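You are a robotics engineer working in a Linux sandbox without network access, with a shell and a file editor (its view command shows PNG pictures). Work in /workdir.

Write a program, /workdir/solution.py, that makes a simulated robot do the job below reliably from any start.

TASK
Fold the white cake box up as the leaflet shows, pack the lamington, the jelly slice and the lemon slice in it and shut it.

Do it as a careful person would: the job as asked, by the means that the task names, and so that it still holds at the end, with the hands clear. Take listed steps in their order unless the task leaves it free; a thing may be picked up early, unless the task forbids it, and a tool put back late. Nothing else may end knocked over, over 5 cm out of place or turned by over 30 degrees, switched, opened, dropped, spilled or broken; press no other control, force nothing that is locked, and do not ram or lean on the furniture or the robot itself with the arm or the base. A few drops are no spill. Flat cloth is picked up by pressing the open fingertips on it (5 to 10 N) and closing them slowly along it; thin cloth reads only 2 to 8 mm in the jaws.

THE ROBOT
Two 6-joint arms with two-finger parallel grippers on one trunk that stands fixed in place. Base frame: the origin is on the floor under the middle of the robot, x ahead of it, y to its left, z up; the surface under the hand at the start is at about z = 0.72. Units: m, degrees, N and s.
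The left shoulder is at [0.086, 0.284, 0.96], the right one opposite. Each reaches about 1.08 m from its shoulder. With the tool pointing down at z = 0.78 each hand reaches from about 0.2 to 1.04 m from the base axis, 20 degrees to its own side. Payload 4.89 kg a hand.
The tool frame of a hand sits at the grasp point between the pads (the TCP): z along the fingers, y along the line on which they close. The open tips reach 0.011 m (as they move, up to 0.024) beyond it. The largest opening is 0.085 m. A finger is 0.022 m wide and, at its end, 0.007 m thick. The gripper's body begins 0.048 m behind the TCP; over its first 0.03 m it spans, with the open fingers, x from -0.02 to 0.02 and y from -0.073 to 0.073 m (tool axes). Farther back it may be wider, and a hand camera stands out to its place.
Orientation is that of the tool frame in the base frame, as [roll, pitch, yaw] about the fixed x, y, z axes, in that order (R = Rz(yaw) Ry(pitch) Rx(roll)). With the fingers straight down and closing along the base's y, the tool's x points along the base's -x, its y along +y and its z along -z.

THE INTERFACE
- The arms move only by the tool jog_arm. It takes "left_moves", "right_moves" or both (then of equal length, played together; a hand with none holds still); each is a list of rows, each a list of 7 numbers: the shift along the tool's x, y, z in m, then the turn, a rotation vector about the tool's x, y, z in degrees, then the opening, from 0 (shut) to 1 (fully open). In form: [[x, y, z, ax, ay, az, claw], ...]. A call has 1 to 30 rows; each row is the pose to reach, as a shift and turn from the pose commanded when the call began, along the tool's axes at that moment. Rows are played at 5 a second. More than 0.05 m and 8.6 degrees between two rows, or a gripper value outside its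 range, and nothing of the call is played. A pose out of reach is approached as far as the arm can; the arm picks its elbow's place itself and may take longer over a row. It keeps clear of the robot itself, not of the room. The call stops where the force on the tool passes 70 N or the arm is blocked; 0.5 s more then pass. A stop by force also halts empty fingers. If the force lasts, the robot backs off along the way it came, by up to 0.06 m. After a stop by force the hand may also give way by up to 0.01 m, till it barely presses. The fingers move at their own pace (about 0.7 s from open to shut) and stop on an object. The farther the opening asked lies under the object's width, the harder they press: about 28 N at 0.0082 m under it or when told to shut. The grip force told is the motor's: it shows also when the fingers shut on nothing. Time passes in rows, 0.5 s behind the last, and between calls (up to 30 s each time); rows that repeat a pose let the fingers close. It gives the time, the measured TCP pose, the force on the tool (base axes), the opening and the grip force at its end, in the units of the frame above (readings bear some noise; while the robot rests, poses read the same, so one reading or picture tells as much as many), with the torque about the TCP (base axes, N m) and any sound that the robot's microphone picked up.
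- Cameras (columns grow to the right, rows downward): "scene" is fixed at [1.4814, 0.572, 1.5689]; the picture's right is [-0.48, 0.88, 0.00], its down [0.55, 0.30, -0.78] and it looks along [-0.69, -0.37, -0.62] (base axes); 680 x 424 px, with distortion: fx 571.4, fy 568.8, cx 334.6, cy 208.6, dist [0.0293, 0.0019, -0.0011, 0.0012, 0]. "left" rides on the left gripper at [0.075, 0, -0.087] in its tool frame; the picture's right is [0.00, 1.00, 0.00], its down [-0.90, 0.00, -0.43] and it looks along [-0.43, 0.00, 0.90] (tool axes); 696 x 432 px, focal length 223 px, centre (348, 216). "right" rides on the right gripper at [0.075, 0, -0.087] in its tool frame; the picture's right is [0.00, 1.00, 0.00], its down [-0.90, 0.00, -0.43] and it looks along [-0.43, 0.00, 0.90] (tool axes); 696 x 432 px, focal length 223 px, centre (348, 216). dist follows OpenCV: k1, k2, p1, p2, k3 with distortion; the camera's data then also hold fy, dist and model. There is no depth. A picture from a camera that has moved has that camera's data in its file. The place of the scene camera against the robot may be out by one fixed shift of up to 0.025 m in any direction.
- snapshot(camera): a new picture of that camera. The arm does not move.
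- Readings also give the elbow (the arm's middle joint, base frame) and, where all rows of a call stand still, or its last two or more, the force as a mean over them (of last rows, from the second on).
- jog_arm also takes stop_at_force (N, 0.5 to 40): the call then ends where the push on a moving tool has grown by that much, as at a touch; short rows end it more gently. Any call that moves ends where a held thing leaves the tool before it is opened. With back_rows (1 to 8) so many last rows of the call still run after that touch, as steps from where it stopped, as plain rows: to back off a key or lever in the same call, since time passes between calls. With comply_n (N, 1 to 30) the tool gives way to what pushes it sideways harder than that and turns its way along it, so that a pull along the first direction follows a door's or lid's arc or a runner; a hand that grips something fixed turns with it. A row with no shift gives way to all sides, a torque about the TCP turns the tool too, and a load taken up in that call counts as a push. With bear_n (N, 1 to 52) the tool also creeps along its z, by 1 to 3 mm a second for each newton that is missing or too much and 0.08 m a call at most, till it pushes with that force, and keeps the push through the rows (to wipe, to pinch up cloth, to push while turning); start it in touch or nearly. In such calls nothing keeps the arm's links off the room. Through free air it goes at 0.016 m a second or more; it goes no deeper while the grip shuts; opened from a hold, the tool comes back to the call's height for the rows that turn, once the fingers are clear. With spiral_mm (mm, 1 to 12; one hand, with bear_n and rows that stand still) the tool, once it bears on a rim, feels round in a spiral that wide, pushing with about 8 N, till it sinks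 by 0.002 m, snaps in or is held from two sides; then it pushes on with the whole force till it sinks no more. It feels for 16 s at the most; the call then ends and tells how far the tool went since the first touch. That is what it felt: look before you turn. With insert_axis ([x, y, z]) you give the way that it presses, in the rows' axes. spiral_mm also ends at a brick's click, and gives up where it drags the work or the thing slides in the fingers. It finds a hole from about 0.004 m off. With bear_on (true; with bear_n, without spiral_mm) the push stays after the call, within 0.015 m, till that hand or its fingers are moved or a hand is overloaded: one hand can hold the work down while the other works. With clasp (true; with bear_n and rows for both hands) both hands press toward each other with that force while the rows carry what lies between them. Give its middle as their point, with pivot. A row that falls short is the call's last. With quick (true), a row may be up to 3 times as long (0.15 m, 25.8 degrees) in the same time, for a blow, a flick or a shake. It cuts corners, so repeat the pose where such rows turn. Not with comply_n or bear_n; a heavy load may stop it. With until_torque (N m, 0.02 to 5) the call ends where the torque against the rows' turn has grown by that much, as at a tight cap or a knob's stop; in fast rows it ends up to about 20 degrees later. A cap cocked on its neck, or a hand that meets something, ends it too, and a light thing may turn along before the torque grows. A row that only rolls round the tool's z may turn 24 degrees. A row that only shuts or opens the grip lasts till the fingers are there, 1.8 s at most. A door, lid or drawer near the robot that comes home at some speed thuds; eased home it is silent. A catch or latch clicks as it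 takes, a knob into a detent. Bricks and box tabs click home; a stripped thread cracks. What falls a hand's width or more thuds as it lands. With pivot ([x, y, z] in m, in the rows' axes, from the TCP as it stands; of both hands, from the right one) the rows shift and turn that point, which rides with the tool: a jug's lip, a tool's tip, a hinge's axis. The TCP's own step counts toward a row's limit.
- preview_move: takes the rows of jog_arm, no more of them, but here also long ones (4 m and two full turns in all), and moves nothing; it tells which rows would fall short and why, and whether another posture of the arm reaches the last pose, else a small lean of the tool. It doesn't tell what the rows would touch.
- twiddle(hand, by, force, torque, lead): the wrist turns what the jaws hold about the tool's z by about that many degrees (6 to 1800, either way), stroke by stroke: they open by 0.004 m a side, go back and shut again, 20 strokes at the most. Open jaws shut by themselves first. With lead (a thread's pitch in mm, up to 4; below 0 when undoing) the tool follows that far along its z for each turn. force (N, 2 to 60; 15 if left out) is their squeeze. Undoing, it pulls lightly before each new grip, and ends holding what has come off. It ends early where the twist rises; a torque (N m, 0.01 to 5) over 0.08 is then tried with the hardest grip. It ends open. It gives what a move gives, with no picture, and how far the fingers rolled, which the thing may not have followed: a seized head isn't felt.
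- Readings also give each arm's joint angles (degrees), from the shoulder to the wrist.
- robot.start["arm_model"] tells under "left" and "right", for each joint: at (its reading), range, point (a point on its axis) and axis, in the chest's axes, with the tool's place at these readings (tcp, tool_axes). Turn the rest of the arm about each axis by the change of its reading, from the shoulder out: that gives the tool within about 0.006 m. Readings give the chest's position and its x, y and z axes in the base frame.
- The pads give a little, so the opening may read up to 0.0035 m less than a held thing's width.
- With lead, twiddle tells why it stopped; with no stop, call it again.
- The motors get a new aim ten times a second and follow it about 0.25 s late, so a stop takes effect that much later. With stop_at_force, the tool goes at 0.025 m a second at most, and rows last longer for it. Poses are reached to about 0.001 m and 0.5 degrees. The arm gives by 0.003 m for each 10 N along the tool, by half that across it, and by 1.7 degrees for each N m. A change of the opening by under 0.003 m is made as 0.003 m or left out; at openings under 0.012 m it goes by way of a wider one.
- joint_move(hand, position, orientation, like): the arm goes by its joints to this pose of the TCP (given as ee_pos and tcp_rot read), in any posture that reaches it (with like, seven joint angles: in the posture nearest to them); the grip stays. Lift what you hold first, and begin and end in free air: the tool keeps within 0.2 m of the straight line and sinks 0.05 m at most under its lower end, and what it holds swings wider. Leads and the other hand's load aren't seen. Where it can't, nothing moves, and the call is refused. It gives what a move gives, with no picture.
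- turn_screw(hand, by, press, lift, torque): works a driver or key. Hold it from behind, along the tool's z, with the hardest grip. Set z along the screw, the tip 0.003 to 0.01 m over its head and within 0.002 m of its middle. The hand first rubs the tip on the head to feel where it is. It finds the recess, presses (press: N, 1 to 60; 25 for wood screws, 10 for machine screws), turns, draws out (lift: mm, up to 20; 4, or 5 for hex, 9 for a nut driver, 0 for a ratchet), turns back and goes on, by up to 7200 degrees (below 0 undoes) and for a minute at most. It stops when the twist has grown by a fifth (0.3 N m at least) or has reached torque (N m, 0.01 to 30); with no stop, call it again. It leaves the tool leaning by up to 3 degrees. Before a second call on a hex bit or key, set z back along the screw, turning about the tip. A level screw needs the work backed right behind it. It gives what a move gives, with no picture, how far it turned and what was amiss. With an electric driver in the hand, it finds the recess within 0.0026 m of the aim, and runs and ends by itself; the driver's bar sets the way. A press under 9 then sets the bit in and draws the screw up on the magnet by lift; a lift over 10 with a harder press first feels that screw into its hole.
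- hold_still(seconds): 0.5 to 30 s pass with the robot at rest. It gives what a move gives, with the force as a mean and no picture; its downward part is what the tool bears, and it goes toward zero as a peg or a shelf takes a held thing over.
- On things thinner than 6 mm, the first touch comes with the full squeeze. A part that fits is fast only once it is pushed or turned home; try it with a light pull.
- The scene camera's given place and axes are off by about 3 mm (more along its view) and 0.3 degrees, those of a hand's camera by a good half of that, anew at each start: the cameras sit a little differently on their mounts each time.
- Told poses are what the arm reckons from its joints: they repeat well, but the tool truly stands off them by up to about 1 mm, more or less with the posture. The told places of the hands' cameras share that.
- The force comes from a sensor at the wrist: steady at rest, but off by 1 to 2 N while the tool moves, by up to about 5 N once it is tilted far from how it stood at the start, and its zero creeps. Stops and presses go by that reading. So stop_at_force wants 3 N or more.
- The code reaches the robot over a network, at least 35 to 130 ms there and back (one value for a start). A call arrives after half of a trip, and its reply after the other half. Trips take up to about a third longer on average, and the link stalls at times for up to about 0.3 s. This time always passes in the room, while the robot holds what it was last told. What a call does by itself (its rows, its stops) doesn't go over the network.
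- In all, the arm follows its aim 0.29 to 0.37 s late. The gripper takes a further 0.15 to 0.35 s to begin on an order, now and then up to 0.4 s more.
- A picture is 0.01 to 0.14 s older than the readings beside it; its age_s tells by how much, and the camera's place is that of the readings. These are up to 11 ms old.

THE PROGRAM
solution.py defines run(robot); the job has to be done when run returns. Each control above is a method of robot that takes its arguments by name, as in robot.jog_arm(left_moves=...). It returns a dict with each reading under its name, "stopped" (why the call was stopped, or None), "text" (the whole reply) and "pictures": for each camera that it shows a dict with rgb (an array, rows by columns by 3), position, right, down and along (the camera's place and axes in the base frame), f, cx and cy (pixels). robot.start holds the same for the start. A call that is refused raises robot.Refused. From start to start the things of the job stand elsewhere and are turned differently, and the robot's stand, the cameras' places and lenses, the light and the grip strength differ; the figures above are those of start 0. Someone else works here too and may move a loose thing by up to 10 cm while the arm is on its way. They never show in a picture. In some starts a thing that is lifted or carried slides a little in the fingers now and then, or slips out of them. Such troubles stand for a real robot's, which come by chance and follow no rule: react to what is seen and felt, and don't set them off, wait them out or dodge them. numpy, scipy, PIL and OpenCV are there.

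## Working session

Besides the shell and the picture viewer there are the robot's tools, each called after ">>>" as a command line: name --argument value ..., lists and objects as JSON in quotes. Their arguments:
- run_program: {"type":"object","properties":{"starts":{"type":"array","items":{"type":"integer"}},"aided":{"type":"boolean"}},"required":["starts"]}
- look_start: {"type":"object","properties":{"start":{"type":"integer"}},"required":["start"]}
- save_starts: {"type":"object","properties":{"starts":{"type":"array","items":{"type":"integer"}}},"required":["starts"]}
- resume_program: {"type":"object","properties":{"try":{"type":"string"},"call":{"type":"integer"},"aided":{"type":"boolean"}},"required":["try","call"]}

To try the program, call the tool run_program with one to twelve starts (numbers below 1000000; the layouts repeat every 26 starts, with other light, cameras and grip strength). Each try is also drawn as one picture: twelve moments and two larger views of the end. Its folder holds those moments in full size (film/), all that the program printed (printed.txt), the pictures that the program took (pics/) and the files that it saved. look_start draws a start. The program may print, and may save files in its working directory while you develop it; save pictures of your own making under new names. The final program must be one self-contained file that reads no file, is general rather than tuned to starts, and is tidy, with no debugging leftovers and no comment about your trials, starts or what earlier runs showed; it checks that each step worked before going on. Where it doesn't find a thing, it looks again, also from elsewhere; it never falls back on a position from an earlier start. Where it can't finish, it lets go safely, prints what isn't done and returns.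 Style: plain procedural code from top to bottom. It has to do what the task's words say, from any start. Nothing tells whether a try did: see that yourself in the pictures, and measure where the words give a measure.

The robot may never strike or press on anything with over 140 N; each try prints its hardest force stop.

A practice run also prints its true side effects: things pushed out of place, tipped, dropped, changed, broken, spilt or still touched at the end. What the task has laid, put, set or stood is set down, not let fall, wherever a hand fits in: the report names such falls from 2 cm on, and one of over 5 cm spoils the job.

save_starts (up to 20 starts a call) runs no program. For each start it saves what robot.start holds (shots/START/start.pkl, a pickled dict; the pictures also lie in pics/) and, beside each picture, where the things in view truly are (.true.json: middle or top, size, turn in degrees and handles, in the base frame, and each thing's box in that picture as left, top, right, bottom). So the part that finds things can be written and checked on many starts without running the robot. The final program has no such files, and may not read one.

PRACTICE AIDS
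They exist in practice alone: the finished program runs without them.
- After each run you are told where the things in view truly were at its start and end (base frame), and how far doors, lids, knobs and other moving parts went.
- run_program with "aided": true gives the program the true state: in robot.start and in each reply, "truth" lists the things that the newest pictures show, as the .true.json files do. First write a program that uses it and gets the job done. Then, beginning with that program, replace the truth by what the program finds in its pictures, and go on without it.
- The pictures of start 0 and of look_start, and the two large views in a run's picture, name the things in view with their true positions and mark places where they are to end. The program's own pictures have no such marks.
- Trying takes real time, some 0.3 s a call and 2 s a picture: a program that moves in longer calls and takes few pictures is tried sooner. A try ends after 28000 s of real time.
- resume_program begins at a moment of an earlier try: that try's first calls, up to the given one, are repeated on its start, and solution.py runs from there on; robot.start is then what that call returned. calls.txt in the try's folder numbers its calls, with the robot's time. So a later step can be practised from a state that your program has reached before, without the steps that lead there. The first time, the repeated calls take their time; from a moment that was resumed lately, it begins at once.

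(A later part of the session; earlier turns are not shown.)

```bash
cd /workdir && ls && wc -l parts/*.py && cat parts/a_head.py parts/b_arm.py
```

```text
__pycache__
crop.py
exp.py
fake.py
lab.py
lib0.py
mk.sh
mont.py
parts
pics
runs
shots
solution.py
start0
tmp
  122 parts/a_head.py
  272 parts/b_arm.py
   85 parts/c_box.py
  241 parts/d_eyes.py
   49 parts/dev.py
    1 parts/dev_model.py
   13 parts/dev_truth.py
  287 parts/e_fold.py
  111 parts/f_lid.py
 1181 total
"""Fold the cake box as its leaflet shows, pack the three cakes and shut the lid.

Lengths are in mm and angles in degrees, except where the robot's own metres are converted.
The box frame has its origin on the table under the middle of the box's floor, X toward the
front wall, Y to the left of that and Z up.  A pose of a hand is the 7-vector
[x, y, z, yaw, lean_x, lean_y, grip] in the base frame: the TCP, the bearing of the side that
carries the camera, the lean of the wrist away from the vertical, and the opening (0 to 1).
"""
import itertools
from types import SimpleNamespace

import cv2
import numpy as np
from scipy import ndimage, optimize
from scipy.spatial import cKDTree
from scipy.spatial.transform import Rotation

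HANDS = ("left", "right")
CAMERAS = (*HANDS, "scene")
UP = np.array([0.0, 0.0, 1.0])

# The blank.
CARD = 3.0          # thickness
HALF_X = 86.5       # floor, middle to the creases of the front and back walls
HALF_Y = 81.5       # floor, middle to the creases of the sides
WALL = 53.0         # height of the walls
EAR_X = 83.0        # middle of a side to the crease of an ear
TOP = 6.8           # width of the front wall's top
INNER = 50.0        # inner wall without its tabs
LID = 163.0
LID_HALF = 77.0
WING = 44.0
FLAP = 43.0

S = SimpleNamespace()   # what the program knows of the robot and the table


class Failed(Exception):
    """A step that could not be done."""


# ---------------------------------------------------------------- geometry

def sind(angle):
    return np.sin(np.radians(angle))


def cosd(angle):
    return np.cos(np.radians(angle))


def heading(angle):
    """The level unit vector with this bearing."""
    return np.array([cosd(angle), sind(angle), 0.0])


def bearing(vector):
    return np.degrees(np.arctan2(vector[1], vector[0]))


def wrap(angle):
    return (angle + 180.0) % 360.0 - 180.0


def turn_about(axis, angle):
    return cv2.Rodrigues(np.asarray(axis, float) * np.radians(angle))[0]


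def to_base(points, place=None):
    """Points of the box frame (or of the frame at place = x, y, yaw) in the base frame."""
    x, y, yaw = S.box if place is None else place
    return np.asarray(points, float) @ turn_about(UP, yaw).T + [x, y, S.table]


def to_box(points, place=None):
    x, y, yaw = S.box if place is None else place
    return (np.asarray(points, float) - [x, y, S.table]) @ turn_about(UP, yaw)


def other(hand):
    return HANDS[1 - HANDS.index(hand)]


def tool_axes(poses):
    """The rotation matrix of the tool for one pose or many."""
    poses = np.asarray(poses, float)
    axes = [turn_about((-lean_y, lean_x, 0), 1) @ turn_about(UP, yaw) * [1, -1, -1]
            for yaw, lean_x, lean_y in poses.reshape(-1, 7)[:, 3:6]]
    return np.reshape(axes, (*poses.shape[:-1], 3, 3))


def tip_reach(grip):
    """How far the fingertips stand beyond the TCP at this opening."""
    return np.interp(grip, [0, 0.25, 0.5, 0.75, 1], [24, 23.6, 21.6, 17.6, 11])


def pose_at(point, yaw, lean=(0, 0, 0), grip=0.0, part=(0, 0), place=None):
    """The pose that puts the fingertips on a point (or many such); point, yaw and lean are in the box frame.

    part is the spot of the fingertips that is meant, along the tool's x and y from their middle.
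    """
    turn = (S.box if place is None else place)[2]
    pose = np.zeros((*np.shape(yaw), 7))
    pose[..., 3], pose[..., 6] = np.add(yaw, turn), grip
    pose[..., 4:6] = (np.asarray(lean, float) @ turn_about(UP, turn).T)[..., :2]
    pose[..., :3] = to_base(point, place) - tool_axes(pose) @ [part[0], part[1], tip_reach(grip)]
    return pose


def raised(pose, height):
    """The same pose with the TCP this high over the table, unless it is higher already."""
    pose = np.array(pose, float)
    pose[..., 2] = np.maximum(pose[..., 2], S.table + height)
    return pose


def drawn_back(pose, distance, grip=None):
    """The same pose, this far back along the fingers, and perhaps with another opening."""
    pose = np.array(pose, float)
    pose[:3] -= distance * tool_axes(pose)[:, 2]
    pose[6] = pose[6] if grip is None else grip
    return pose


# ---------------------------------------------------------------- the arms' shape

# Spheres (x, y, z, radius) in the tool frame: the fingers shut and open, then the rigid rest.
FINGERS_SHUT = np.array([[0, 2, 12, 12], [0, 4, -6, 13], [0, 15, -25, 18], [0, 28, -45, 21], [0, 42, -65, 22]], float)
FINGERS_OPEN = np.array([[0, 46, 0, 12], [0, 48, -18, 13], [0, 55, -36, 18], [0, 54, -56, 21], [0, 50, -78, 22]], float)
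HAND_BODY = np.array([[0, 0, -72, 28], [0, 12, -100, 37], [0, -12, -100, 37], [0, 0, -135, 42], [0, 0, -170, 42],
                      [0, 0, -205, 42], [0, 0, -242, 48], [0, 0, -265, 42], [82, 0, -100, 27], [52, 0, -120, 18],
                      [-46, 0, -84, 27], [-46, 0, -116, 27], [-40, 0, -178, 14]], float)
FINGER_SPHERES = 2 * len(FINGERS_SHUT)
HAND_SPHERES = FINGER_SPHERES + len(HAND_BODY)


def read_arm_model(start):
    """The link lengths and the shoulder of each arm, from the robot's own model."""
    S.arm = {}
    for hand in HANDS:
        model = start["arm_model"][hand]
        point = 1000 * (np.array(model["point"]) @ np.array(start["chest axes"]) + start["chest position"])
        tcp = 1000 * (np.array(model["tcp"]) @ np.array(start["chest axes"]) + start["chest position"])
        across = np.array(model["axis"][1]) @ np.array(start["chest axes"])
        offsets = (point - point[0]) @ across
        flat = point - np.outer(offsets, across)
        wrist = np.array(model["axis"][5]) @ np.array(start["chest axes"])
        neck = abs((point[6] - point[5]) @ wrist)
        centre = point[5] + wrist * ((point[6] - point[5]) @ wrist)
        S.arm[hand] = SimpleNamespace(
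            base=point[0], offsets=offsets, neck=neck, tool=np.linalg.norm(tcp - centre),
            upper=np.linalg.norm(flat[3] - flat[1]), fore=np.linalg.norm(flat[4] - flat[3]))


def arm_spheres(hand, poses):
    """Spheres that cover the arm at each pose, the wrist's roll, and the reach that is left."""
    arm = S.arm[hand]
    poses = np.atleast_2d(poses)
    axes = tool_axes(poses)
    x, z = axes[:, :, 0], axes[:, :, 2]
    centre = poses[:, :3] - arm.tool * z
    span = centre - arm.base
    radius = np.maximum(np.hypot(span[:, 0], span[:, 1]), 1.2 * abs(arm.offsets[5]))
    swing = np.arctan2(span[:, 1], span[:, 0]) - np.arcsin(arm.offsets[5] / radius)
    ahead = np.stack([np.cos(swing), np.sin(swing), 0 * swing], 1)
    across = np.cross(UP, ahead)
    neck = np.cross(z, across)
    neck /= np.linalg.norm(neck, axis=1, keepdims=True)
    knuckle = centre - arm.neck * neck
    wrist = knuckle + (arm.offsets[4] - arm.offsets[5]) * across
    roll = np.degrees(np.arctan2(np.sum(np.cross(neck, x) * z, 1), -np.sum(neck * x, 1)))
    out, high = np.sum((wrist - arm.base) * ahead, 1), wrist[:, 2] - arm.base[2]
    stretch = np.hypot(out, high)
    rise = np.arctan2(high, out) + np.arccos(np.clip(
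        (arm.upper ** 2 + stretch ** 2 - arm.fore ** 2) / (2 * arm.upper * stretch), -1, 1))
    elbow = arm.base + arm.upper * (np.cos(rise)[:, None] * ahead + np.sin(rise)[:, None] * UP)
    grip = poses[:, 6, None, None]
    fingers = FINGERS_SHUT * (1 - grip) + FINGERS_OPEN * grip
    local = np.concatenate([fingers, fingers * [1, -1, 1, 1], np.broadcast_to(HAND_BODY, (len(poses), *HAND_BODY.shape))], 1)
    centres = [poses[:, None, :3] + np.einsum("nij,nkj->nki", axes, local[:, :, :3])]
    radii = list(local[0, :, 3])
    outward = np.sign(arm.offsets[4] - arm.offsets[5]) * across
    for a, b, count, size in ((centre, knuckle - 20 * neck, 4, 45), (knuckle, wrist + 20 * outward, 5, 45),
                              (wrist, elbow + arm.offsets[3] * across, 9, 46),
                              (elbow + arm.offsets[1] * across, arm.base + arm.offsets[1] * across, 7, 62)):
        share = np.linspace(0, 1, count)[None, :, None]
        centres.append(a[:, None] * (1 - share) + b[:, None] * share)
        radii += [size] * count
    spare = np.minimum(arm.upper + arm.fore - stretch, stretch - 180)
    return SimpleNamespace(centres=np.concatenate(centres, 1), radii=np.array(radii), roll=roll,
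                           spare=spare, swing=np.degrees(swing))


def unwound(hand, path):
    """The path with its yaw written so that plain interpolation keeps the wrist's roll in range."""
    path = np.array(path, float, ndmin=2)
    arm = arm_spheres(hand, path)
    path[:, 3] += 360 * np.round((arm.swing + 180 + arm.roll - path[:, 3]) / 360)
    return path


def room_clearance(arm):
    """At each pose, the room of an arm from its limits, the table and whatever else stands on it."""
    room = [4 * (171 - np.abs(arm.roll)), arm.spare - 8,
            (arm.centres[:, FINGER_SPHERES:, 2] - arm.radii[FINGER_SPHERES:]).min(1) - S.table - 10]
    return np.min(room + [clearance(arm, thing) for thing in S.obstacles.values()], 0)


def path_clearance(arm):
    """The same along a path, on which the wrist cannot roll through its stop."""
    return np.where(np.abs(np.diff(arm.roll, prepend=arm.roll[0])) > 180, -100.0, room_clearance(arm))


def clearance(arm, tree, first=0):
    """At each pose, the room between an arm (from this sphere on) and the points of a search tree."""
    if tree is None:
        return np.full(len(arm.centres), 100.0)
    distance = tree.query(arm.centres[:, first:], distance_upper_bound=100)[0]
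    return (np.minimum(distance, 100) - arm.radii[first:]).min(1)


def mutual_clearance(one, two):
    """At each pose, the room between two arms; one of them may stand still."""
    distance = np.linalg.norm(one.centres[:, :, None] - two.centres[:, None], axis=3)
    return (distance - one.radii[:, None] - two.radii).min((1, 2))


def filled(path, step=25.0, turn=12.0):
    """The path with poses put in, so that no two lie farther apart than this."""
    path = np.array(path, float, ndmin=2)
    rows = [path[0]]
    for a, b in zip(path, path[1:]):
        count = int(np.ceil(max(np.linalg.norm(b[:3] - a[:3]) / step, np.linalg.norm(b[3:6] - a[3:6]) / turn, 1)))
        rows += [a + (b - a) * k / count for k in range(1, count + 1)]
    return np.array(rows)


# ---------------------------------------------------------------- moving

def measured_pose(hand):
    axes = Rotation.from_euler("xyz", S.last[hand + "_tcp_rot"], degrees=True).as_matrix()
    hinge = np.cross(UP, -axes[:, 2])
    tilt = np.degrees(np.arctan2(np.linalg.norm(hinge), -axes[2, 2]))
    hinge /= max(np.linalg.norm(hinge), 1e-9)
    yaw = bearing(turn_about(hinge, -tilt) @ axes[:, 0])
    pose = [*(1000 * np.array(S.last[hand + "_ee_pos"])), yaw, hinge[1] * tilt, -hinge[0] * tilt, S.pose[hand][6]]
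    return unwound(hand, pose)[0]


def fingertip(hand, part=(0, 0)):
    """Where the fingertips are, in the box frame."""
    pose = measured_pose(hand)
    return to_box(pose[:3] + tool_axes(pose) @ [part[0], part[1], tip_reach(pose[6])])


def force(hand):
    """The force on the tool, in the axes of the box."""
    return np.array(S.last[hand + "_force"]) @ turn_about(UP, S.box[2])


def play(rows, **options):
    """Play rows of poses, given for one hand or both; tell why the robot stopped, if it did."""
    count = max(len(poses) for poses in rows.values())
    rows = {hand: np.array([*poses, *[poses[-1]] * (count - len(poses))]) for hand, poses in rows.items()}
    calls = int(np.ceil(count / 30))
    for chunk in np.array_split(np.arange(count), calls):
        moves = {}
        for hand, poses in rows.items():
            axes = tool_axes(S.pose[hand])
            shifts = (poses[chunk, :3] - S.pose[hand][:3]) @ axes / 1000
            turns = Rotation.from_matrix(axes.T @ tool_axes(poses[chunk])).as_rotvec(degrees=True)
            moves[hand + "_moves"] = np.column_stack([shifts, turns, np.clip(poses[chunk, 6], 0, 1)]).tolist()
        S.last = S.robot.jog_arm(**moves, **options)
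        trace()
        for hand, poses in rows.items():
            S.pose[hand] = poses[chunk[-1]].copy()
            if S.last["stopped"] or "bear_n" in options or f"{hand} hand out of reach" in S.last["text"]:
                S.pose[hand] = measured_pose(hand)
        if S.last["stopped"]:
            return S.last["stopped"]
    return None


def glide_rows(start, goal, speed):
    """Rows from start to goal (for any number of hands) that speed up and slow down gently."""
    need = max(max(np.linalg.norm(goal[hand][:3] - start[hand][:3]) / speed,
                   np.linalg.norm(goal[hand][3:6] - start[hand][3:6]) / 8.0) for hand in goal)
    ramp = np.array([0.2, 0.5, 0.8])
    for count in itertools.count(2):
        pace = np.minimum(np.r_[ramp, np.ones(count)][:count], np.r_[ramp, np.ones(count)][:count][::-1])
        if pace.sum() >= need:
            break
    share = (np.cumsum(pace) / pace.sum())[:, None]
    return {hand: start[hand] * (1 - share) + goal[hand] * share for hand in goal}


def glide(legs, speed=42.0):
    """Move through free air, in straight legs; each leg gives the goal of one hand or both."""
    hands = [hand for hand in HANDS if any(hand in leg for leg in legs)]
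    now = {hand: S.pose[hand] for hand in hands}
    calls = [{hand: [] for hand in hands}]
    for leg in legs:
        goal = {hand: unwound(hand, leg[hand])[0] if hand in leg else now[hand] for hand in hands}
        if all(np.abs(goal[hand] - now[hand]).max() < 0.01 for hand in hands):
            continue
        rows = glide_rows(now, goal, speed)
        if len(calls[-1][hands[0]]) + len(rows[hands[0]]) > 30:
            calls.append({hand: [] for hand in hands})
        for hand in hands:
            calls[-1][hand] += list(rows[hand])
        now = goal
    for rows in calls:
        if hands and rows[hands[0]] and play(rows):
            raise Failed("a hand was stopped on its way: " + S.last["stopped"])


def stroke(hand, path, step=5.0, **options):
    """Follow a path of poses at an even, slow pace; card that turns between the fingers is no reason to stop."""
    rows = filled([S.pose[hand], *unwound(hand, path)], step, 7.0)[1:]
    for _ in range(8):
        stopped = play({hand: rows}, **options)
        if not stopped or "left the tool" not in stopped:
            break
        nearest = np.linalg.norm(rows[:, :6] - S.pose[hand][:6], axis=1).argmin()
        rows = filled([S.pose[hand], *rows[nearest:]], step, 7.0)[1:]
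    if stopped and "stop_at_force" not in options:
        raise Failed("a hand was stopped at work: " + stopped)
    return stopped


def resync(hands=HANDS):
    """In free air: take over the measured pose where a push has left the commanded one unknown."""
    for hand in hands:
        pose = measured_pose(hand)
        if np.linalg.norm(pose[:3] - S.pose[hand][:3]) > 1.5 or np.linalg.norm(pose[3:6] - S.pose[hand][3:6]) > 0.8:
            S.pose[hand] = pose


def route_dip(start, legs, margin=25.0):
    """How much tighter than the margin a route gets, apart from leaving a tight start or nearing a tight end."""
    now, poses = dict(start), {hand: [] for hand in HANDS}
    for leg in legs:
        goal = {**now, **leg}
        count = 1 + max(len(filled([now[hand], goal[hand]])) for hand in HANDS)
        for hand in HANDS:
            poses[hand] += list(np.linspace(now[hand], goal[hand], count))
        now = goal
    arms = [arm_spheres(hand, np.array(poses[hand])) for hand in HANDS]
    room = np.minimum([mutual_clearance(*arms), *(path_clearance(arm) for arm in arms)], margin)
    level = np.minimum(np.maximum.accumulate(room, 1), np.maximum.accumulate(room[:, ::-1], 1)[:, ::-1])
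    return (level - room).max()


def parked(hand, height=330.0):
    """A pose high up on the hand's own side, out of the other's way."""
    side = np.sign(S.arm[hand].base[1])
    return unwound(hand, [520, side * 330, S.table + height, 180, 0, 0, S.pose[hand][6]])[0]


def routes(start, goals):
    """Ways to these goals, the simple ones first; a hand without a goal stays where it is."""
    for height in (S.over, S.over + 100, max(S.over + 150, 380)):
        lifted = {hand: raised(start[hand], height) for hand in goals}
        above = {hand: raised(goals[hand], height) for hand in goals}
        aside = {hand: parked(hand, max(height, 330)) for hand in goals}
        yield [lifted, above, goals]
        if len(goals) == 1:
            yield [lifted, aside, above, goals]
            continue
        for a, b in (HANDS, HANDS[::-1]):
            yield [lifted, {a: above[a]}, {b: above[b]}, goals]
            yield [lifted, {a: aside[a]}, {b: above[b]}, {a: above[a]}, goals]
        yield [lifted, aside, above, goals]
        for (a, b), (c, d) in itertools.product((HANDS, HANDS[::-1]), repeat=2):
            yield [{a: lifted[a]}, {a: aside[a]}, {b: lifted[b]}, {b: aside[b]},
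                   {c: above[c]}, {c: goals[c]}, {d: above[d]}, {d: goals[d]}]


def travel(goals):
    """Bring one hand or both to these poses, over the box and clear of each other and the leaflet."""
    resync(goals)
    start = {hand: S.pose[hand] for hand in HANDS}
    best = (np.inf, None)
    for route in routes(start, {hand: unwound(hand, goal)[0] for hand, goal in goals.items()}):
        dip = route_dip(start, route)
        if dip < best[0]:
            best = (dip, route)
        if dip < 5:
            break
    note("travel dip", best[0], len(best[1]))
    if best[0] > 20:
        raise Failed("no free way for the hands")
    glide(best[1])
    resync(goals)
```

```bash
cd /workdir && cat parts/c_box.py parts/d_eyes.py && cat lab.py tmp/t1.py
```

```text
# ---------------------------------------------------------------- the box's shape

SIDE = {1: "left", -1: "right"}
END = {1: "front", -1: "back"}


def both_halves(half):
    return half + [(x, -y) for x, y in half[::-1]]


def blank_panels():
    """Each panel: its parent, a point of its crease, the bearing in which it lies, its outline."""
    rim, roll, hinge = HALF_X + WALL, HALF_X + WALL + TOP, -HALF_X - WALL
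    tip, nose = roll + INNER, hinge - LID
    panels = {
        "floor": (None, (0, 0), 0, both_halves([(HALF_X, HALF_Y), (-HALF_X, HALF_Y)])),
        "front wall": ("floor", (HALF_X, 0), 0, both_halves([(rim, HALF_Y), (HALF_X, HALF_Y)])),
        "wall top": ("front wall", (rim, 0), 0, both_halves([(roll, 78), (rim, 78)])),
        "inner wall": ("wall top", (roll, 0), 0, both_halves(
            [(tip, 27), (tip + 3, 29), (tip + 3, 60), (tip, 62), (tip, 75.5), (roll, 78)])),
        "back wall": ("floor", (-HALF_X, 0), 180, both_halves([(-HALF_X, HALF_Y), (hinge, HALF_Y)])),
        "lid": ("back wall", (hinge, 0), 180, both_halves([(hinge, LID_HALF), (nose, LID_HALF)])),
        "flap": ("lid", (nose, 0), 180, both_halves([(nose, 72), (nose - FLAP, 60)])),
    }
    for sy in SIDE:
        edge = HALF_Y + WALL
        outline = [(EAR_X, HALF_Y), (EAR_X, edge), (-EAR_X, edge), (-EAR_X, HALF_Y)]
        panels[f"{SIDE[sy]} side"] = ("floor", (0, sy * HALF_Y), sy * 90, [(x, sy * y) for x, y in outline])
        outline = [(-145, LID_HALF), (-147, 88), (-158, 101), (-175, 112), (-194, 121), (-277, 121), (-293, LID_HALF)]
        panels[f"{SIDE[sy]} wing"] = ("lid", (-225, sy * LID_HALF), sy * 90, [(x, sy * y) for x, y in outline])
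        for sx in END:
            outline = [(EAR_X, 84.5), (142, 84.5), (142, 121.5), (123, 132), (EAR_X, 132)]
            panels[f"{SIDE[sy]} {END[sx]} ear"] = (f"{SIDE[sy]} side", (sx * EAR_X, sy * 108), 90 - sx * 90,
                                                   [(sx * x, sy * y) for x, y in outline])
    return panels


PANELS = blank_panels()


def panel_frame(name, folds):
    """The turn and shift that take a panel from the flat blank to where these folds put it."""
    parent, crease, outward, _ = PANELS[name]
    if parent is None:
        return np.eye(3), np.zeros(3)
    turn = turn_about(np.cross(heading(outward), UP), folds.get(name, 0.0))
    crease = np.array([*crease, CARD / 2])
    outer, shift = panel_frame(parent, folds)
    return outer @ turn, outer @ (crease - turn @ crease) + shift


def on_panel(name, points, folds, depth=CARD / 2):
    """Points (x, y) of the flat blank, on a folded panel; depth is 0 on its outer face."""
    turn, shift = panel_frame(name, folds)
    points = np.asarray(points, float)
    return np.concatenate([points, np.full((*points.shape[:-1], 1), depth)], -1) @ turn.T + shift


def panel_grid(name, pitch):
    """Points all over a flat panel and along its outline."""
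    outline = np.array(PANELS[name][3], float)
    low, high = outline.min(0), outline.max(0)
    grid = np.mgrid[low[0]:high[0]:pitch, low[1]:high[1]:pitch].reshape(2, -1).T
    inside = [cv2.pointPolygonTest(outline.astype(np.float32), (float(x), float(y)), False) >= 0 for x, y in grid]
    rim = [np.linspace(a, b, int(np.linalg.norm(b - a) / pitch) + 2) for a, b in zip(outline, np.roll(outline, -1, 0))]
    return np.vstack([grid[inside], *rim])


PANEL_GRIDS = {name: panel_grid(name, 9.0) for name in PANELS}


def standing_card(*changes, only=PANELS):
    """A search tree of the card that stands up now, or will after each of these changes of its folds."""
    points = np.vstack([on_panel(name, PANEL_GRIDS[name], {**S.folds, **change})
                        for change in ({}, *changes) for name in only])
    points = points[points[:, 2] > 10]
    return cKDTree(to_base(points)) if len(points) else None


def set_folds(folds):
    """Note how the creases stand, and so how high the hands must travel."""
    S.folds.update(folds)
    S.over = 75 + max(40, *(on_panel(name, PANELS[name][3], S.folds)[:, 2].max() for name in PANELS))


# ---------------------------------------------------------------- pictures

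def make_view(camera, picture):
    """A picture with its camera, a measure of how much each pixel looks like card, and a mask of the robot."""
    rgb = picture["rgb"].astype(np.float32)
    red, green, blue = cv2.split(cv2.GaussianBlur(rgb, (0, 0), 0.7))
    view = SimpleNamespace(
        camera=camera, rgb=rgb, position=1000 * np.array(picture["position"]),
        axes=np.array([picture["right"], picture["down"], picture["along"]]),
        focal=np.array([picture["f"], picture.get("fy", picture["f"])]), centre=np.array([picture["cx"], picture["cy"]]),
        dist=picture.get("dist", [0.0] * 5), light=green + blue, pale=np.log((green + blue + 20) * (green + 10) / (red + 10)))
    view.free = ~robot_mask(view)
    grey = (red < 1.25 * green) & (blue > 0.68 * green) & (blue < 1.35 * green)
    view.white = np.where(grey & (green > 0.42 * np.percentile(green[view.free], 98)), 1, -1).astype(np.float32) * view.free
    return view


def robot_mask(view):
    height, width = view.light.shape
    pixels = np.stack(np.meshgrid(np.arange(2, width, 4), np.arange(2, height, 4)), -1)
    rays = np.concatenate([(pixels - view.centre) / view.focal, np.ones((*pixels.shape[:2], 1))], -1) @ view.axes
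    rays /= np.linalg.norm(rays, axis=-1, keepdims=True)
    covered = np.zeros(rays.shape[:2], bool)
    for hand in HANDS:
        arm = arm_spheres(hand, S.pose[hand])
        first = HAND_SPHERES if hand == view.camera else 0
        centres, radii = arm.centres[0, first:] - view.position, arm.radii[first:] + (25 if view.camera == "scene" else 5)
        along = rays @ centres.T
        covered |= ((along > 0) & ((centres ** 2).sum(1) - along ** 2 < radii ** 2)).any(-1)
    covered = cv2.resize(covered.astype(np.uint8), (width, height), interpolation=cv2.INTER_NEAREST)
    if view.camera != "scene":
        tips = 0.13 + 0.40 * S.pose[view.camera][6]
        fingers = np.array([(-tips, 0.05), (tips, 0.05), (1.6, 0.83), (1.6, 1.2), (-1.6, 1.2), (-1.6, 0.83)])
        cv2.fillPoly(covered, [(fingers * view.focal + view.centre).astype(np.int32)], 1)
    return covered > 0


def eye(view):
    """The camera's place and axes, corrected for the way it sits on its mount."""
    mount = S.mounts[view.camera]
    return view.position + mount[:3] @ view.axes, turn_about(mount[3:], 1).T @ view.axes


def project(view, points):
    """The pixels of points of the base frame; what lies behind the camera lands far outside the picture."""
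    position, axes = eye(view)
    x, y, depth = np.moveaxis((points - position) @ axes.T, -1, 0)
    x, y = x / np.maximum(depth, 1.0), y / np.maximum(depth, 1.0)
    if any(view.dist):
        k1, k2, p1, p2, k3 = view.dist
        square = np.minimum(x * x + y * y, 2.0)
        radial = 1 + square * (k1 + square * (k2 + square * k3))
        x, y = x * radial + 2 * p1 * x * y + p2 * (square + 2 * x * x), y * radial + 2 * p2 * x * y + p1 * (square + 2 * y * y)
    return np.stack([np.where(depth > 1.0, x, 50.0), y], -1) * view.focal + view.centre - 0.5


def sample(image, pixels):
    """The image's values at these pixels (rows of them), and zero outside it."""
    if not pixels.size:
        return np.zeros(pixels.shape[:-1] + image.shape[2:])
    return cv2.remap(np.asarray(image, np.float32), pixels.astype(np.float32), None, cv2.INTER_LINEAR)


def placed(points, places):
    """Points of a thing, for each of many places (x, y, yaw) of it on the table."""
    cos, sin = cosd(places[:, 2:]), sind(places[:, 2:])
    x, y, z = points.T
    return np.stack([places[:, :1] + cos * x - sin * y, places[:, 1:2] + sin * x + cos * y, S.table + z + 0 * cos], -1)


def place_grid(middle, reach, step):
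    return np.stack(np.meshgrid(*[np.arange(-r, r + s / 2, s) + m for m, r, s in zip(middle, reach, step)]), -1).reshape(-1, 3)


def best_place(probes, places):
    """The place at which most probes agree; a probe is a view, an image of it, points of a thing and their weights."""
    score = np.zeros(len(places))
    for view, image, points, weights in probes:
        for k in range(0, len(places), 8000):
            score[k:k + 8000] += sample(image, project(view, placed(points, places[k:k + 8000]))) @ weights
    return places[score.argmax()], score.max()


def fit_edges(views, shape, values, spread, searches=(12, 6, 3, 3)):
    """Adjust values (with this prior spread) till the white edges of a shape lie on those in the pictures.

    shape(values) gives a function that lists the edges for a view: points, outward steps and, if asked, which show.
    Gives the values, their uncertainty, and for each view which of its edge points show and which were found.
    """
    start, values, spread = np.array(values, float), np.array(values, float), np.array(spread, float)
    for search in searches:
        edges, found = shape(values), []
        for view in views:
            points, outward, shows = edges(view, True)
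            pixels = project(view, points)
            normals = edge_normals(view, points, outward, pixels)
            offsets, seen = find_edges(view, pixels, normals, search, shows)
            found.append(SimpleNamespace(pixels=pixels, normals=normals, offsets=offsets, shows=seen, hit=np.isfinite(offsets)))
        slopes = []
        for k, step in enumerate(0.02 * np.minimum(spread, 10)):
            edges = shape(values + step * (np.arange(len(values)) == k))
            slopes.append(np.concatenate([((project(view, edges(view, False)[0][f.hit]) - f.pixels[f.hit]) * f.normals[f.hit]).sum(1)
                                          for view, f in zip(views, found)]) / step)
        slopes, offsets = np.transpose(slopes), np.concatenate([f.offsets[f.hit] for f in found])
        change = np.zeros(len(values))
        for scale in np.geomspace(search, max(search / 8, 0.5), 8):
            weights = 1 / (1 + ((offsets - slopes @ change) / scale) ** 2) ** 2
            normal = slopes.T @ (slopes * weights[:, None]) + np.diag(spread ** -2)
            change = np.linalg.solve(normal, slopes.T @ (weights * offsets) + (start - values) / spread ** 2)
        values += change
    shape(values)
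    for f in found:
        f.hit = np.abs(np.nan_to_num(f.offsets, nan=9.0)) < 1.5
    return values, np.sqrt(np.diag(np.linalg.inv(normal))), found


def edge_normals(view, points, outward, pixels):
    """In the picture, the unit vectors that point out across edges; outward holds each edge's direction and its outside."""
    along = project(view, points + outward[:, 0]) - pixels
    normals = along[:, ::-1] * [1, -1] / np.maximum(np.linalg.norm(along, axis=1, keepdims=True), 1e-9)
    return normals * np.sign(((project(view, points + outward[:, 1]) - pixels) * normals).sum(1, keepdims=True))


def find_edges(view, pixels, normals, search, shows):
    """How far along each normal the picture steps from card to something else (or NaN), and which could be looked at."""
    ticks = np.arange(-search - 3, search + 3.1, 0.5)
    line = pixels[:, None] + normals[:, None] * ticks[:, None]
    seen = shows & (sample(view.free, line[:, np.abs(ticks) <= 4]).min(1, initial=1) > 0.99)
    sideways = normals[:, None, ::-1] * [1.2, -1.2]
    pale, light = (sum(sample(image, line + k * sideways) for k in (-1, 0, 1)) / 3 for image in (view.pale, view.light))
    drop = (pale[:, :-4] - pale[:, 4:]) * (sample(view.free, line[:, 4:]) > 0.99)
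    peak = (drop[:, 4:-4] * (1 - 0.5 * np.abs(ticks[6:-6]) / search)).argmax(1) + 6
    rows = np.arange(len(pixels))[:, None]
    around = peak[:, None] + np.arange(-4, 5)
    fall = np.maximum(light[rows, around - 1] - light[rows, around + 1], 0) ** 2 + 1e-6
    offsets = (fall * ticks[around]).sum(1) / fall.sum(1)
    return np.where(seen & (drop[rows[:, 0], peak - 2] > 0.15), offsets, np.nan), seen


# ---------------------------------------------------------------- seeing the box

def outline_points(outline, pitch):
    """Points along an outline, each with the direction of its edge and the outward one."""
    outline = np.array(outline, float)
    turn = np.sign(cv2.contourArea(outline.astype(np.float32), oriented=True))
    rows = []
    for a, b in zip(outline, np.roll(outline, -1, 0)):
        length = np.linalg.norm(b - a)
        count, (x, y) = int(length / pitch), (b - a) / length
        rows += [[(*(a + (b - a) * (k + 1) / (count + 1)), 0), (x, y, 0), (turn * y, -turn * x, 0)] for k in range(count)]
    return np.array(rows)


def blank_chart():
    """The flat blank at a pixel per mm, each panel with its number, and the edge points of each panel."""
    chart = np.full((700, 700), -1, np.int32)
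    for number, (_, _, _, outline) in enumerate(PANELS.values()):
        cv2.fillPoly(chart, [np.round(16 * (np.array(outline) + 350)).astype(np.int32)], number, shift=4)
    edges = {}
    for name, (_, _, _, outline) in PANELS.items():
        rows = outline_points(outline, 7.0)
        beyond = np.round(rows[:, 0] + 1.4 * rows[:, 2] + 350).astype(int)
        edges[name] = rows, chart[beyond[:, 1], beyond[:, 0]] >= 0
    return chart, edges


CHART, PANEL_EDGES = blank_chart()
EDGE_PANEL = np.concatenate([[name] * len(rows) for name, (rows, _) in PANEL_EDGES.items()])
EDGE_CREASE = np.concatenate([crease for _, crease in PANEL_EDGES.values()])


def first_card(frames, position, points):
    """How far the first card lies along the lines from a place through points, as a share of their length."""
    nearest = np.full(len(points), np.inf)
    for number, (turn, shift) in enumerate(frames):
        origin, rays = (position - shift) @ turn, (points - position) @ turn
        for depth in (0, CARD):
            share = (depth - origin[2]) / np.where(np.abs(rays[:, 2]) < 1e-6, 1e-6, rays[:, 2])
            spot = np.clip(np.round(origin[:2] + share[:, None] * rays[:, :2] + 350), 0, 699).astype(int)
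            nearest = np.where((share > 0) & (CHART[spot[:, 1], spot[:, 0]] == number), np.minimum(nearest, share), nearest)
    return nearest


def box_edges(place, folds):
    """The function that lists the edges of the box's white faces for a view."""
    frames = [(turn_about(UP, place[2]) @ turn, to_base(shift, place)) for turn, shift in (panel_frame(name, folds) for name in PANELS)]
    rows = np.concatenate([PANEL_EDGES[name][0] @ turn.T for name, (turn, _) in zip(PANELS, frames)])
    counts = [len(PANEL_EDGES[name][0]) for name in PANELS]
    normal = np.repeat([turn[:, 2] for turn, _ in frames], counts, 0)
    middle = rows[:, 0] + np.repeat([shift for _, shift in frames], counts, 0) + normal * CARD / 2

    def edges(view, test):
        position = eye(view)[0]
        distance = np.linalg.norm(position - middle, axis=1, keepdims=True)
        sight = (position - middle) / distance
        facing = (sight * normal).sum(1, keepdims=True)
        across = np.cross(rows[:, 1], sight)
        across *= np.sign((across * rows[:, 2]).sum(1, keepdims=True)) / np.linalg.norm(across, axis=1, keepdims=True)
        points = middle + CARD / 2 * np.where(EDGE_CREASE[:, None], across, normal * np.sign(facing))
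        if not test:
            return points, None, None
        pixel = distance / view.focal[0]
        open_view = first_card(frames, position, points - 1.5 * across) > 1 - 5 / np.maximum(np.abs(facing[:, 0]), 0.3) / distance[:, 0]
        behind = first_card(frames, position, points + (1 + 1.5 * pixel) * across)
        rim = ~EDGE_CREASE & (CARD * (sight * rows[:, 2]).sum(1) > 0.9 * pixel[:, 0]) & (behind > 0.98)
        return points, np.stack([rows[:, 1], across], 1), open_view & (np.abs(facing[:, 0]) > 0.12) & (np.isinf(behind) | rim)
    return edges


def box_probes(views, gap):
    """Probes for the box as it is thought to stand: card just inside its outline, none just outside."""
    edges, probes = box_edges(S.box, S.folds), []
    for view in views:
        points, outward, shows = edges(view, True)
        points, across = points[shows][::3], outward[shows][::3, 1]
        probes.append((view, view.white, to_box(np.vstack([points - gap * across, points + gap * across])), np.repeat([1, -1], len(points))))
    return probes


def search_blank(views):
    """The place of the flat blank, anywhere before the robot."""
    rows = np.concatenate([rows for rows, _ in PANEL_EDGES.values()])[~EDGE_CREASE][::4]
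    points = np.vstack([rows[:, 0] - 18 * rows[:, 2], rows[:, 0] + 18 * rows[:, 2]])
    points[:, 2] = CARD
    on_card = CHART[(points[:, 1] + 350).astype(int), (points[:, 0] + 350).astype(int).clip(0)] >= 0
    probes = [(view, view.white, points, np.where(on_card, 1 / on_card.mean(), -1 / (1 - on_card.mean()))) for view in views]
    place, _ = best_place(probes, place_grid((675, 0, 0), (400, 475, 176), (25, 25, 8)))
    return best_place(probes, place_grid(place, (30, 30, 8), (5, 5, 1)))[0]


def calibrate(views):
    """Fit the flat blank's place, the table's height and the mounts of the cameras to pictures from many sides."""
    def shape(values):
        S.box, S.table = values[:3], values[3]
        S.mounts = dict(zip(CAMERAS, values[4:].reshape(3, 6)))
        return box_edges(S.box, S.folds)

    spread = [30, 30, 10, 8] + [1.2, 1.2, 2, 0.15, 0.15, 0.15] * 2 + [15, 15, 15, 0.3, 0.3, 0.3]
    return fit_edges(views, shape, [*S.box, S.table] + [0] * 18, spread, (16, 10, 6, 3, 3))
# offline access to kept pictures
import pickle,glob,cv2,numpy as np,importlib.util
def load():
    spec=importlib.util.spec_from_file_location('sol','/workdir/solution.py'); m=importlib.util.module_from_spec(spec); spec.loader.exec_module(m); return m
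def recs(run):
    out=[]
    for f in sorted(glob.glob(f'/workdir/runs/{run}/keep*.pkl')):
        r=pickle.load(open(f,'rb'))
        for p in r['pics'].values(): p['rgb']=cv2.imdecode(p['rgb'],1)
        out.append(r)
    return out
def sheet(ims,nc,sc=1.0,path='/workdir/tmp/m.png'):
    h,w=max(i.shape[0] for i in ims),max(i.shape[1] for i in ims)
    W=np.zeros((h*((len(ims)+nc-1)//nc),w*nc,3),'u1')
    for k,i in enumerate(ims): W[h*(k//nc):h*(k//nc)+i.shape[0],w*(k%nc):w*(k%nc)+i.shape[1]]=i if i.ndim==3 else i[...,None]
    cv2.imwrite(path,cv2.resize(W,None,fx=sc,fy=sc,interpolation=cv2.INTER_AREA if sc<1 else cv2.INTER_CUBIC)[...,::-1])
STARTS=[0,1,3,4,7,8,9,11,13,15,21,22]
def setup(m,n):
    S=m.S; m.read_arm_model(pickle.load(open(f'/workdir/shots/{n%26}/start.pkl','rb')))
    S.table=720.0; S.folds={}; S.obstacles={}; S.mounts={c:np.zeros(6) for c in m.CAMERAS}; S.T={}; S.fresh=set()
def views(m,R,tags=None):
    out=[]
    for r in R:
        if tags is None or r['tag'] in tags:
            m.S.pose=r['pose']; out+=[m.make_view(c,p) for c,p in r['pics'].items()]
    return out
def truth(m,R):
    S=m.S; S.T={}
    for r in R:
        for T in r['truth'].values():
            for t in T: S.T[m.short(t['name'])]=t
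    S.fresh=set(S.T); return m.truth_box()
def draw(m,view,f=None,sc=1):
    im=view.rgb.copy(); im[~view.free]=im[~view.free]*0.5+[0,0,70]; im=cv2.resize(im.clip(0,255).astype('u1'),None,fx=sc,fy=sc,interpolation=cv2.INTER_CUBIC)
    if f is not None:
        for p,h in zip(f.pixels[f.shows],f.hit[f.shows]): cv2.circle(im,tuple((((p+0.5)*sc-0.5)*16).round().astype(int)),20,(0,255,0) if h else (255,0,255),-1,shift=4)
    return im
import sys,time; sys.path.insert(0,'/workdir')
import lab,numpy as np
m=lab.load(); S=m.S
for n in [int(a) for a in sys.argv[1:]] or lab.STARTS:
    R=lab.recs(f'034_start{n}'); lab.setup(m,n); tb=lab.truth(m,R); t=time.time()
    V=lab.views(m,R,('survey','parked')); t1=time.time()
    S.box=m.search_blank(V); c=S.box.copy(); t2=time.time()
    vals,sd,found=m.calibrate(V); t3=time.time()
    e=lambda b:np.r_[b[:2]-tb[:2],m.wrap(b[2]-tb[2])]
    print(n,'coarse',e(c),'fit',e(S.box).round(2).tolist(),round(S.table,1),'hit',sum(f.hit.sum() for f in found),sum(f.shows.sum() for f in found),*S.mounts.values(),f'{t1-t:.1f} {t2-t1:.1f} {t3-t2:.1f}')
    out=[]
    for v in lab.views(m,R,('low',)):
        b,sd,f=m.fit_edges([v],lambda x:m.box_edges(x,{}),S.box,[10,10,5]); out.append(str(e(b)))
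    print('     low',*out)
lab.sheet([lab.draw(m,v,f) for v,f in zip(V,found)],3,0.67)
```

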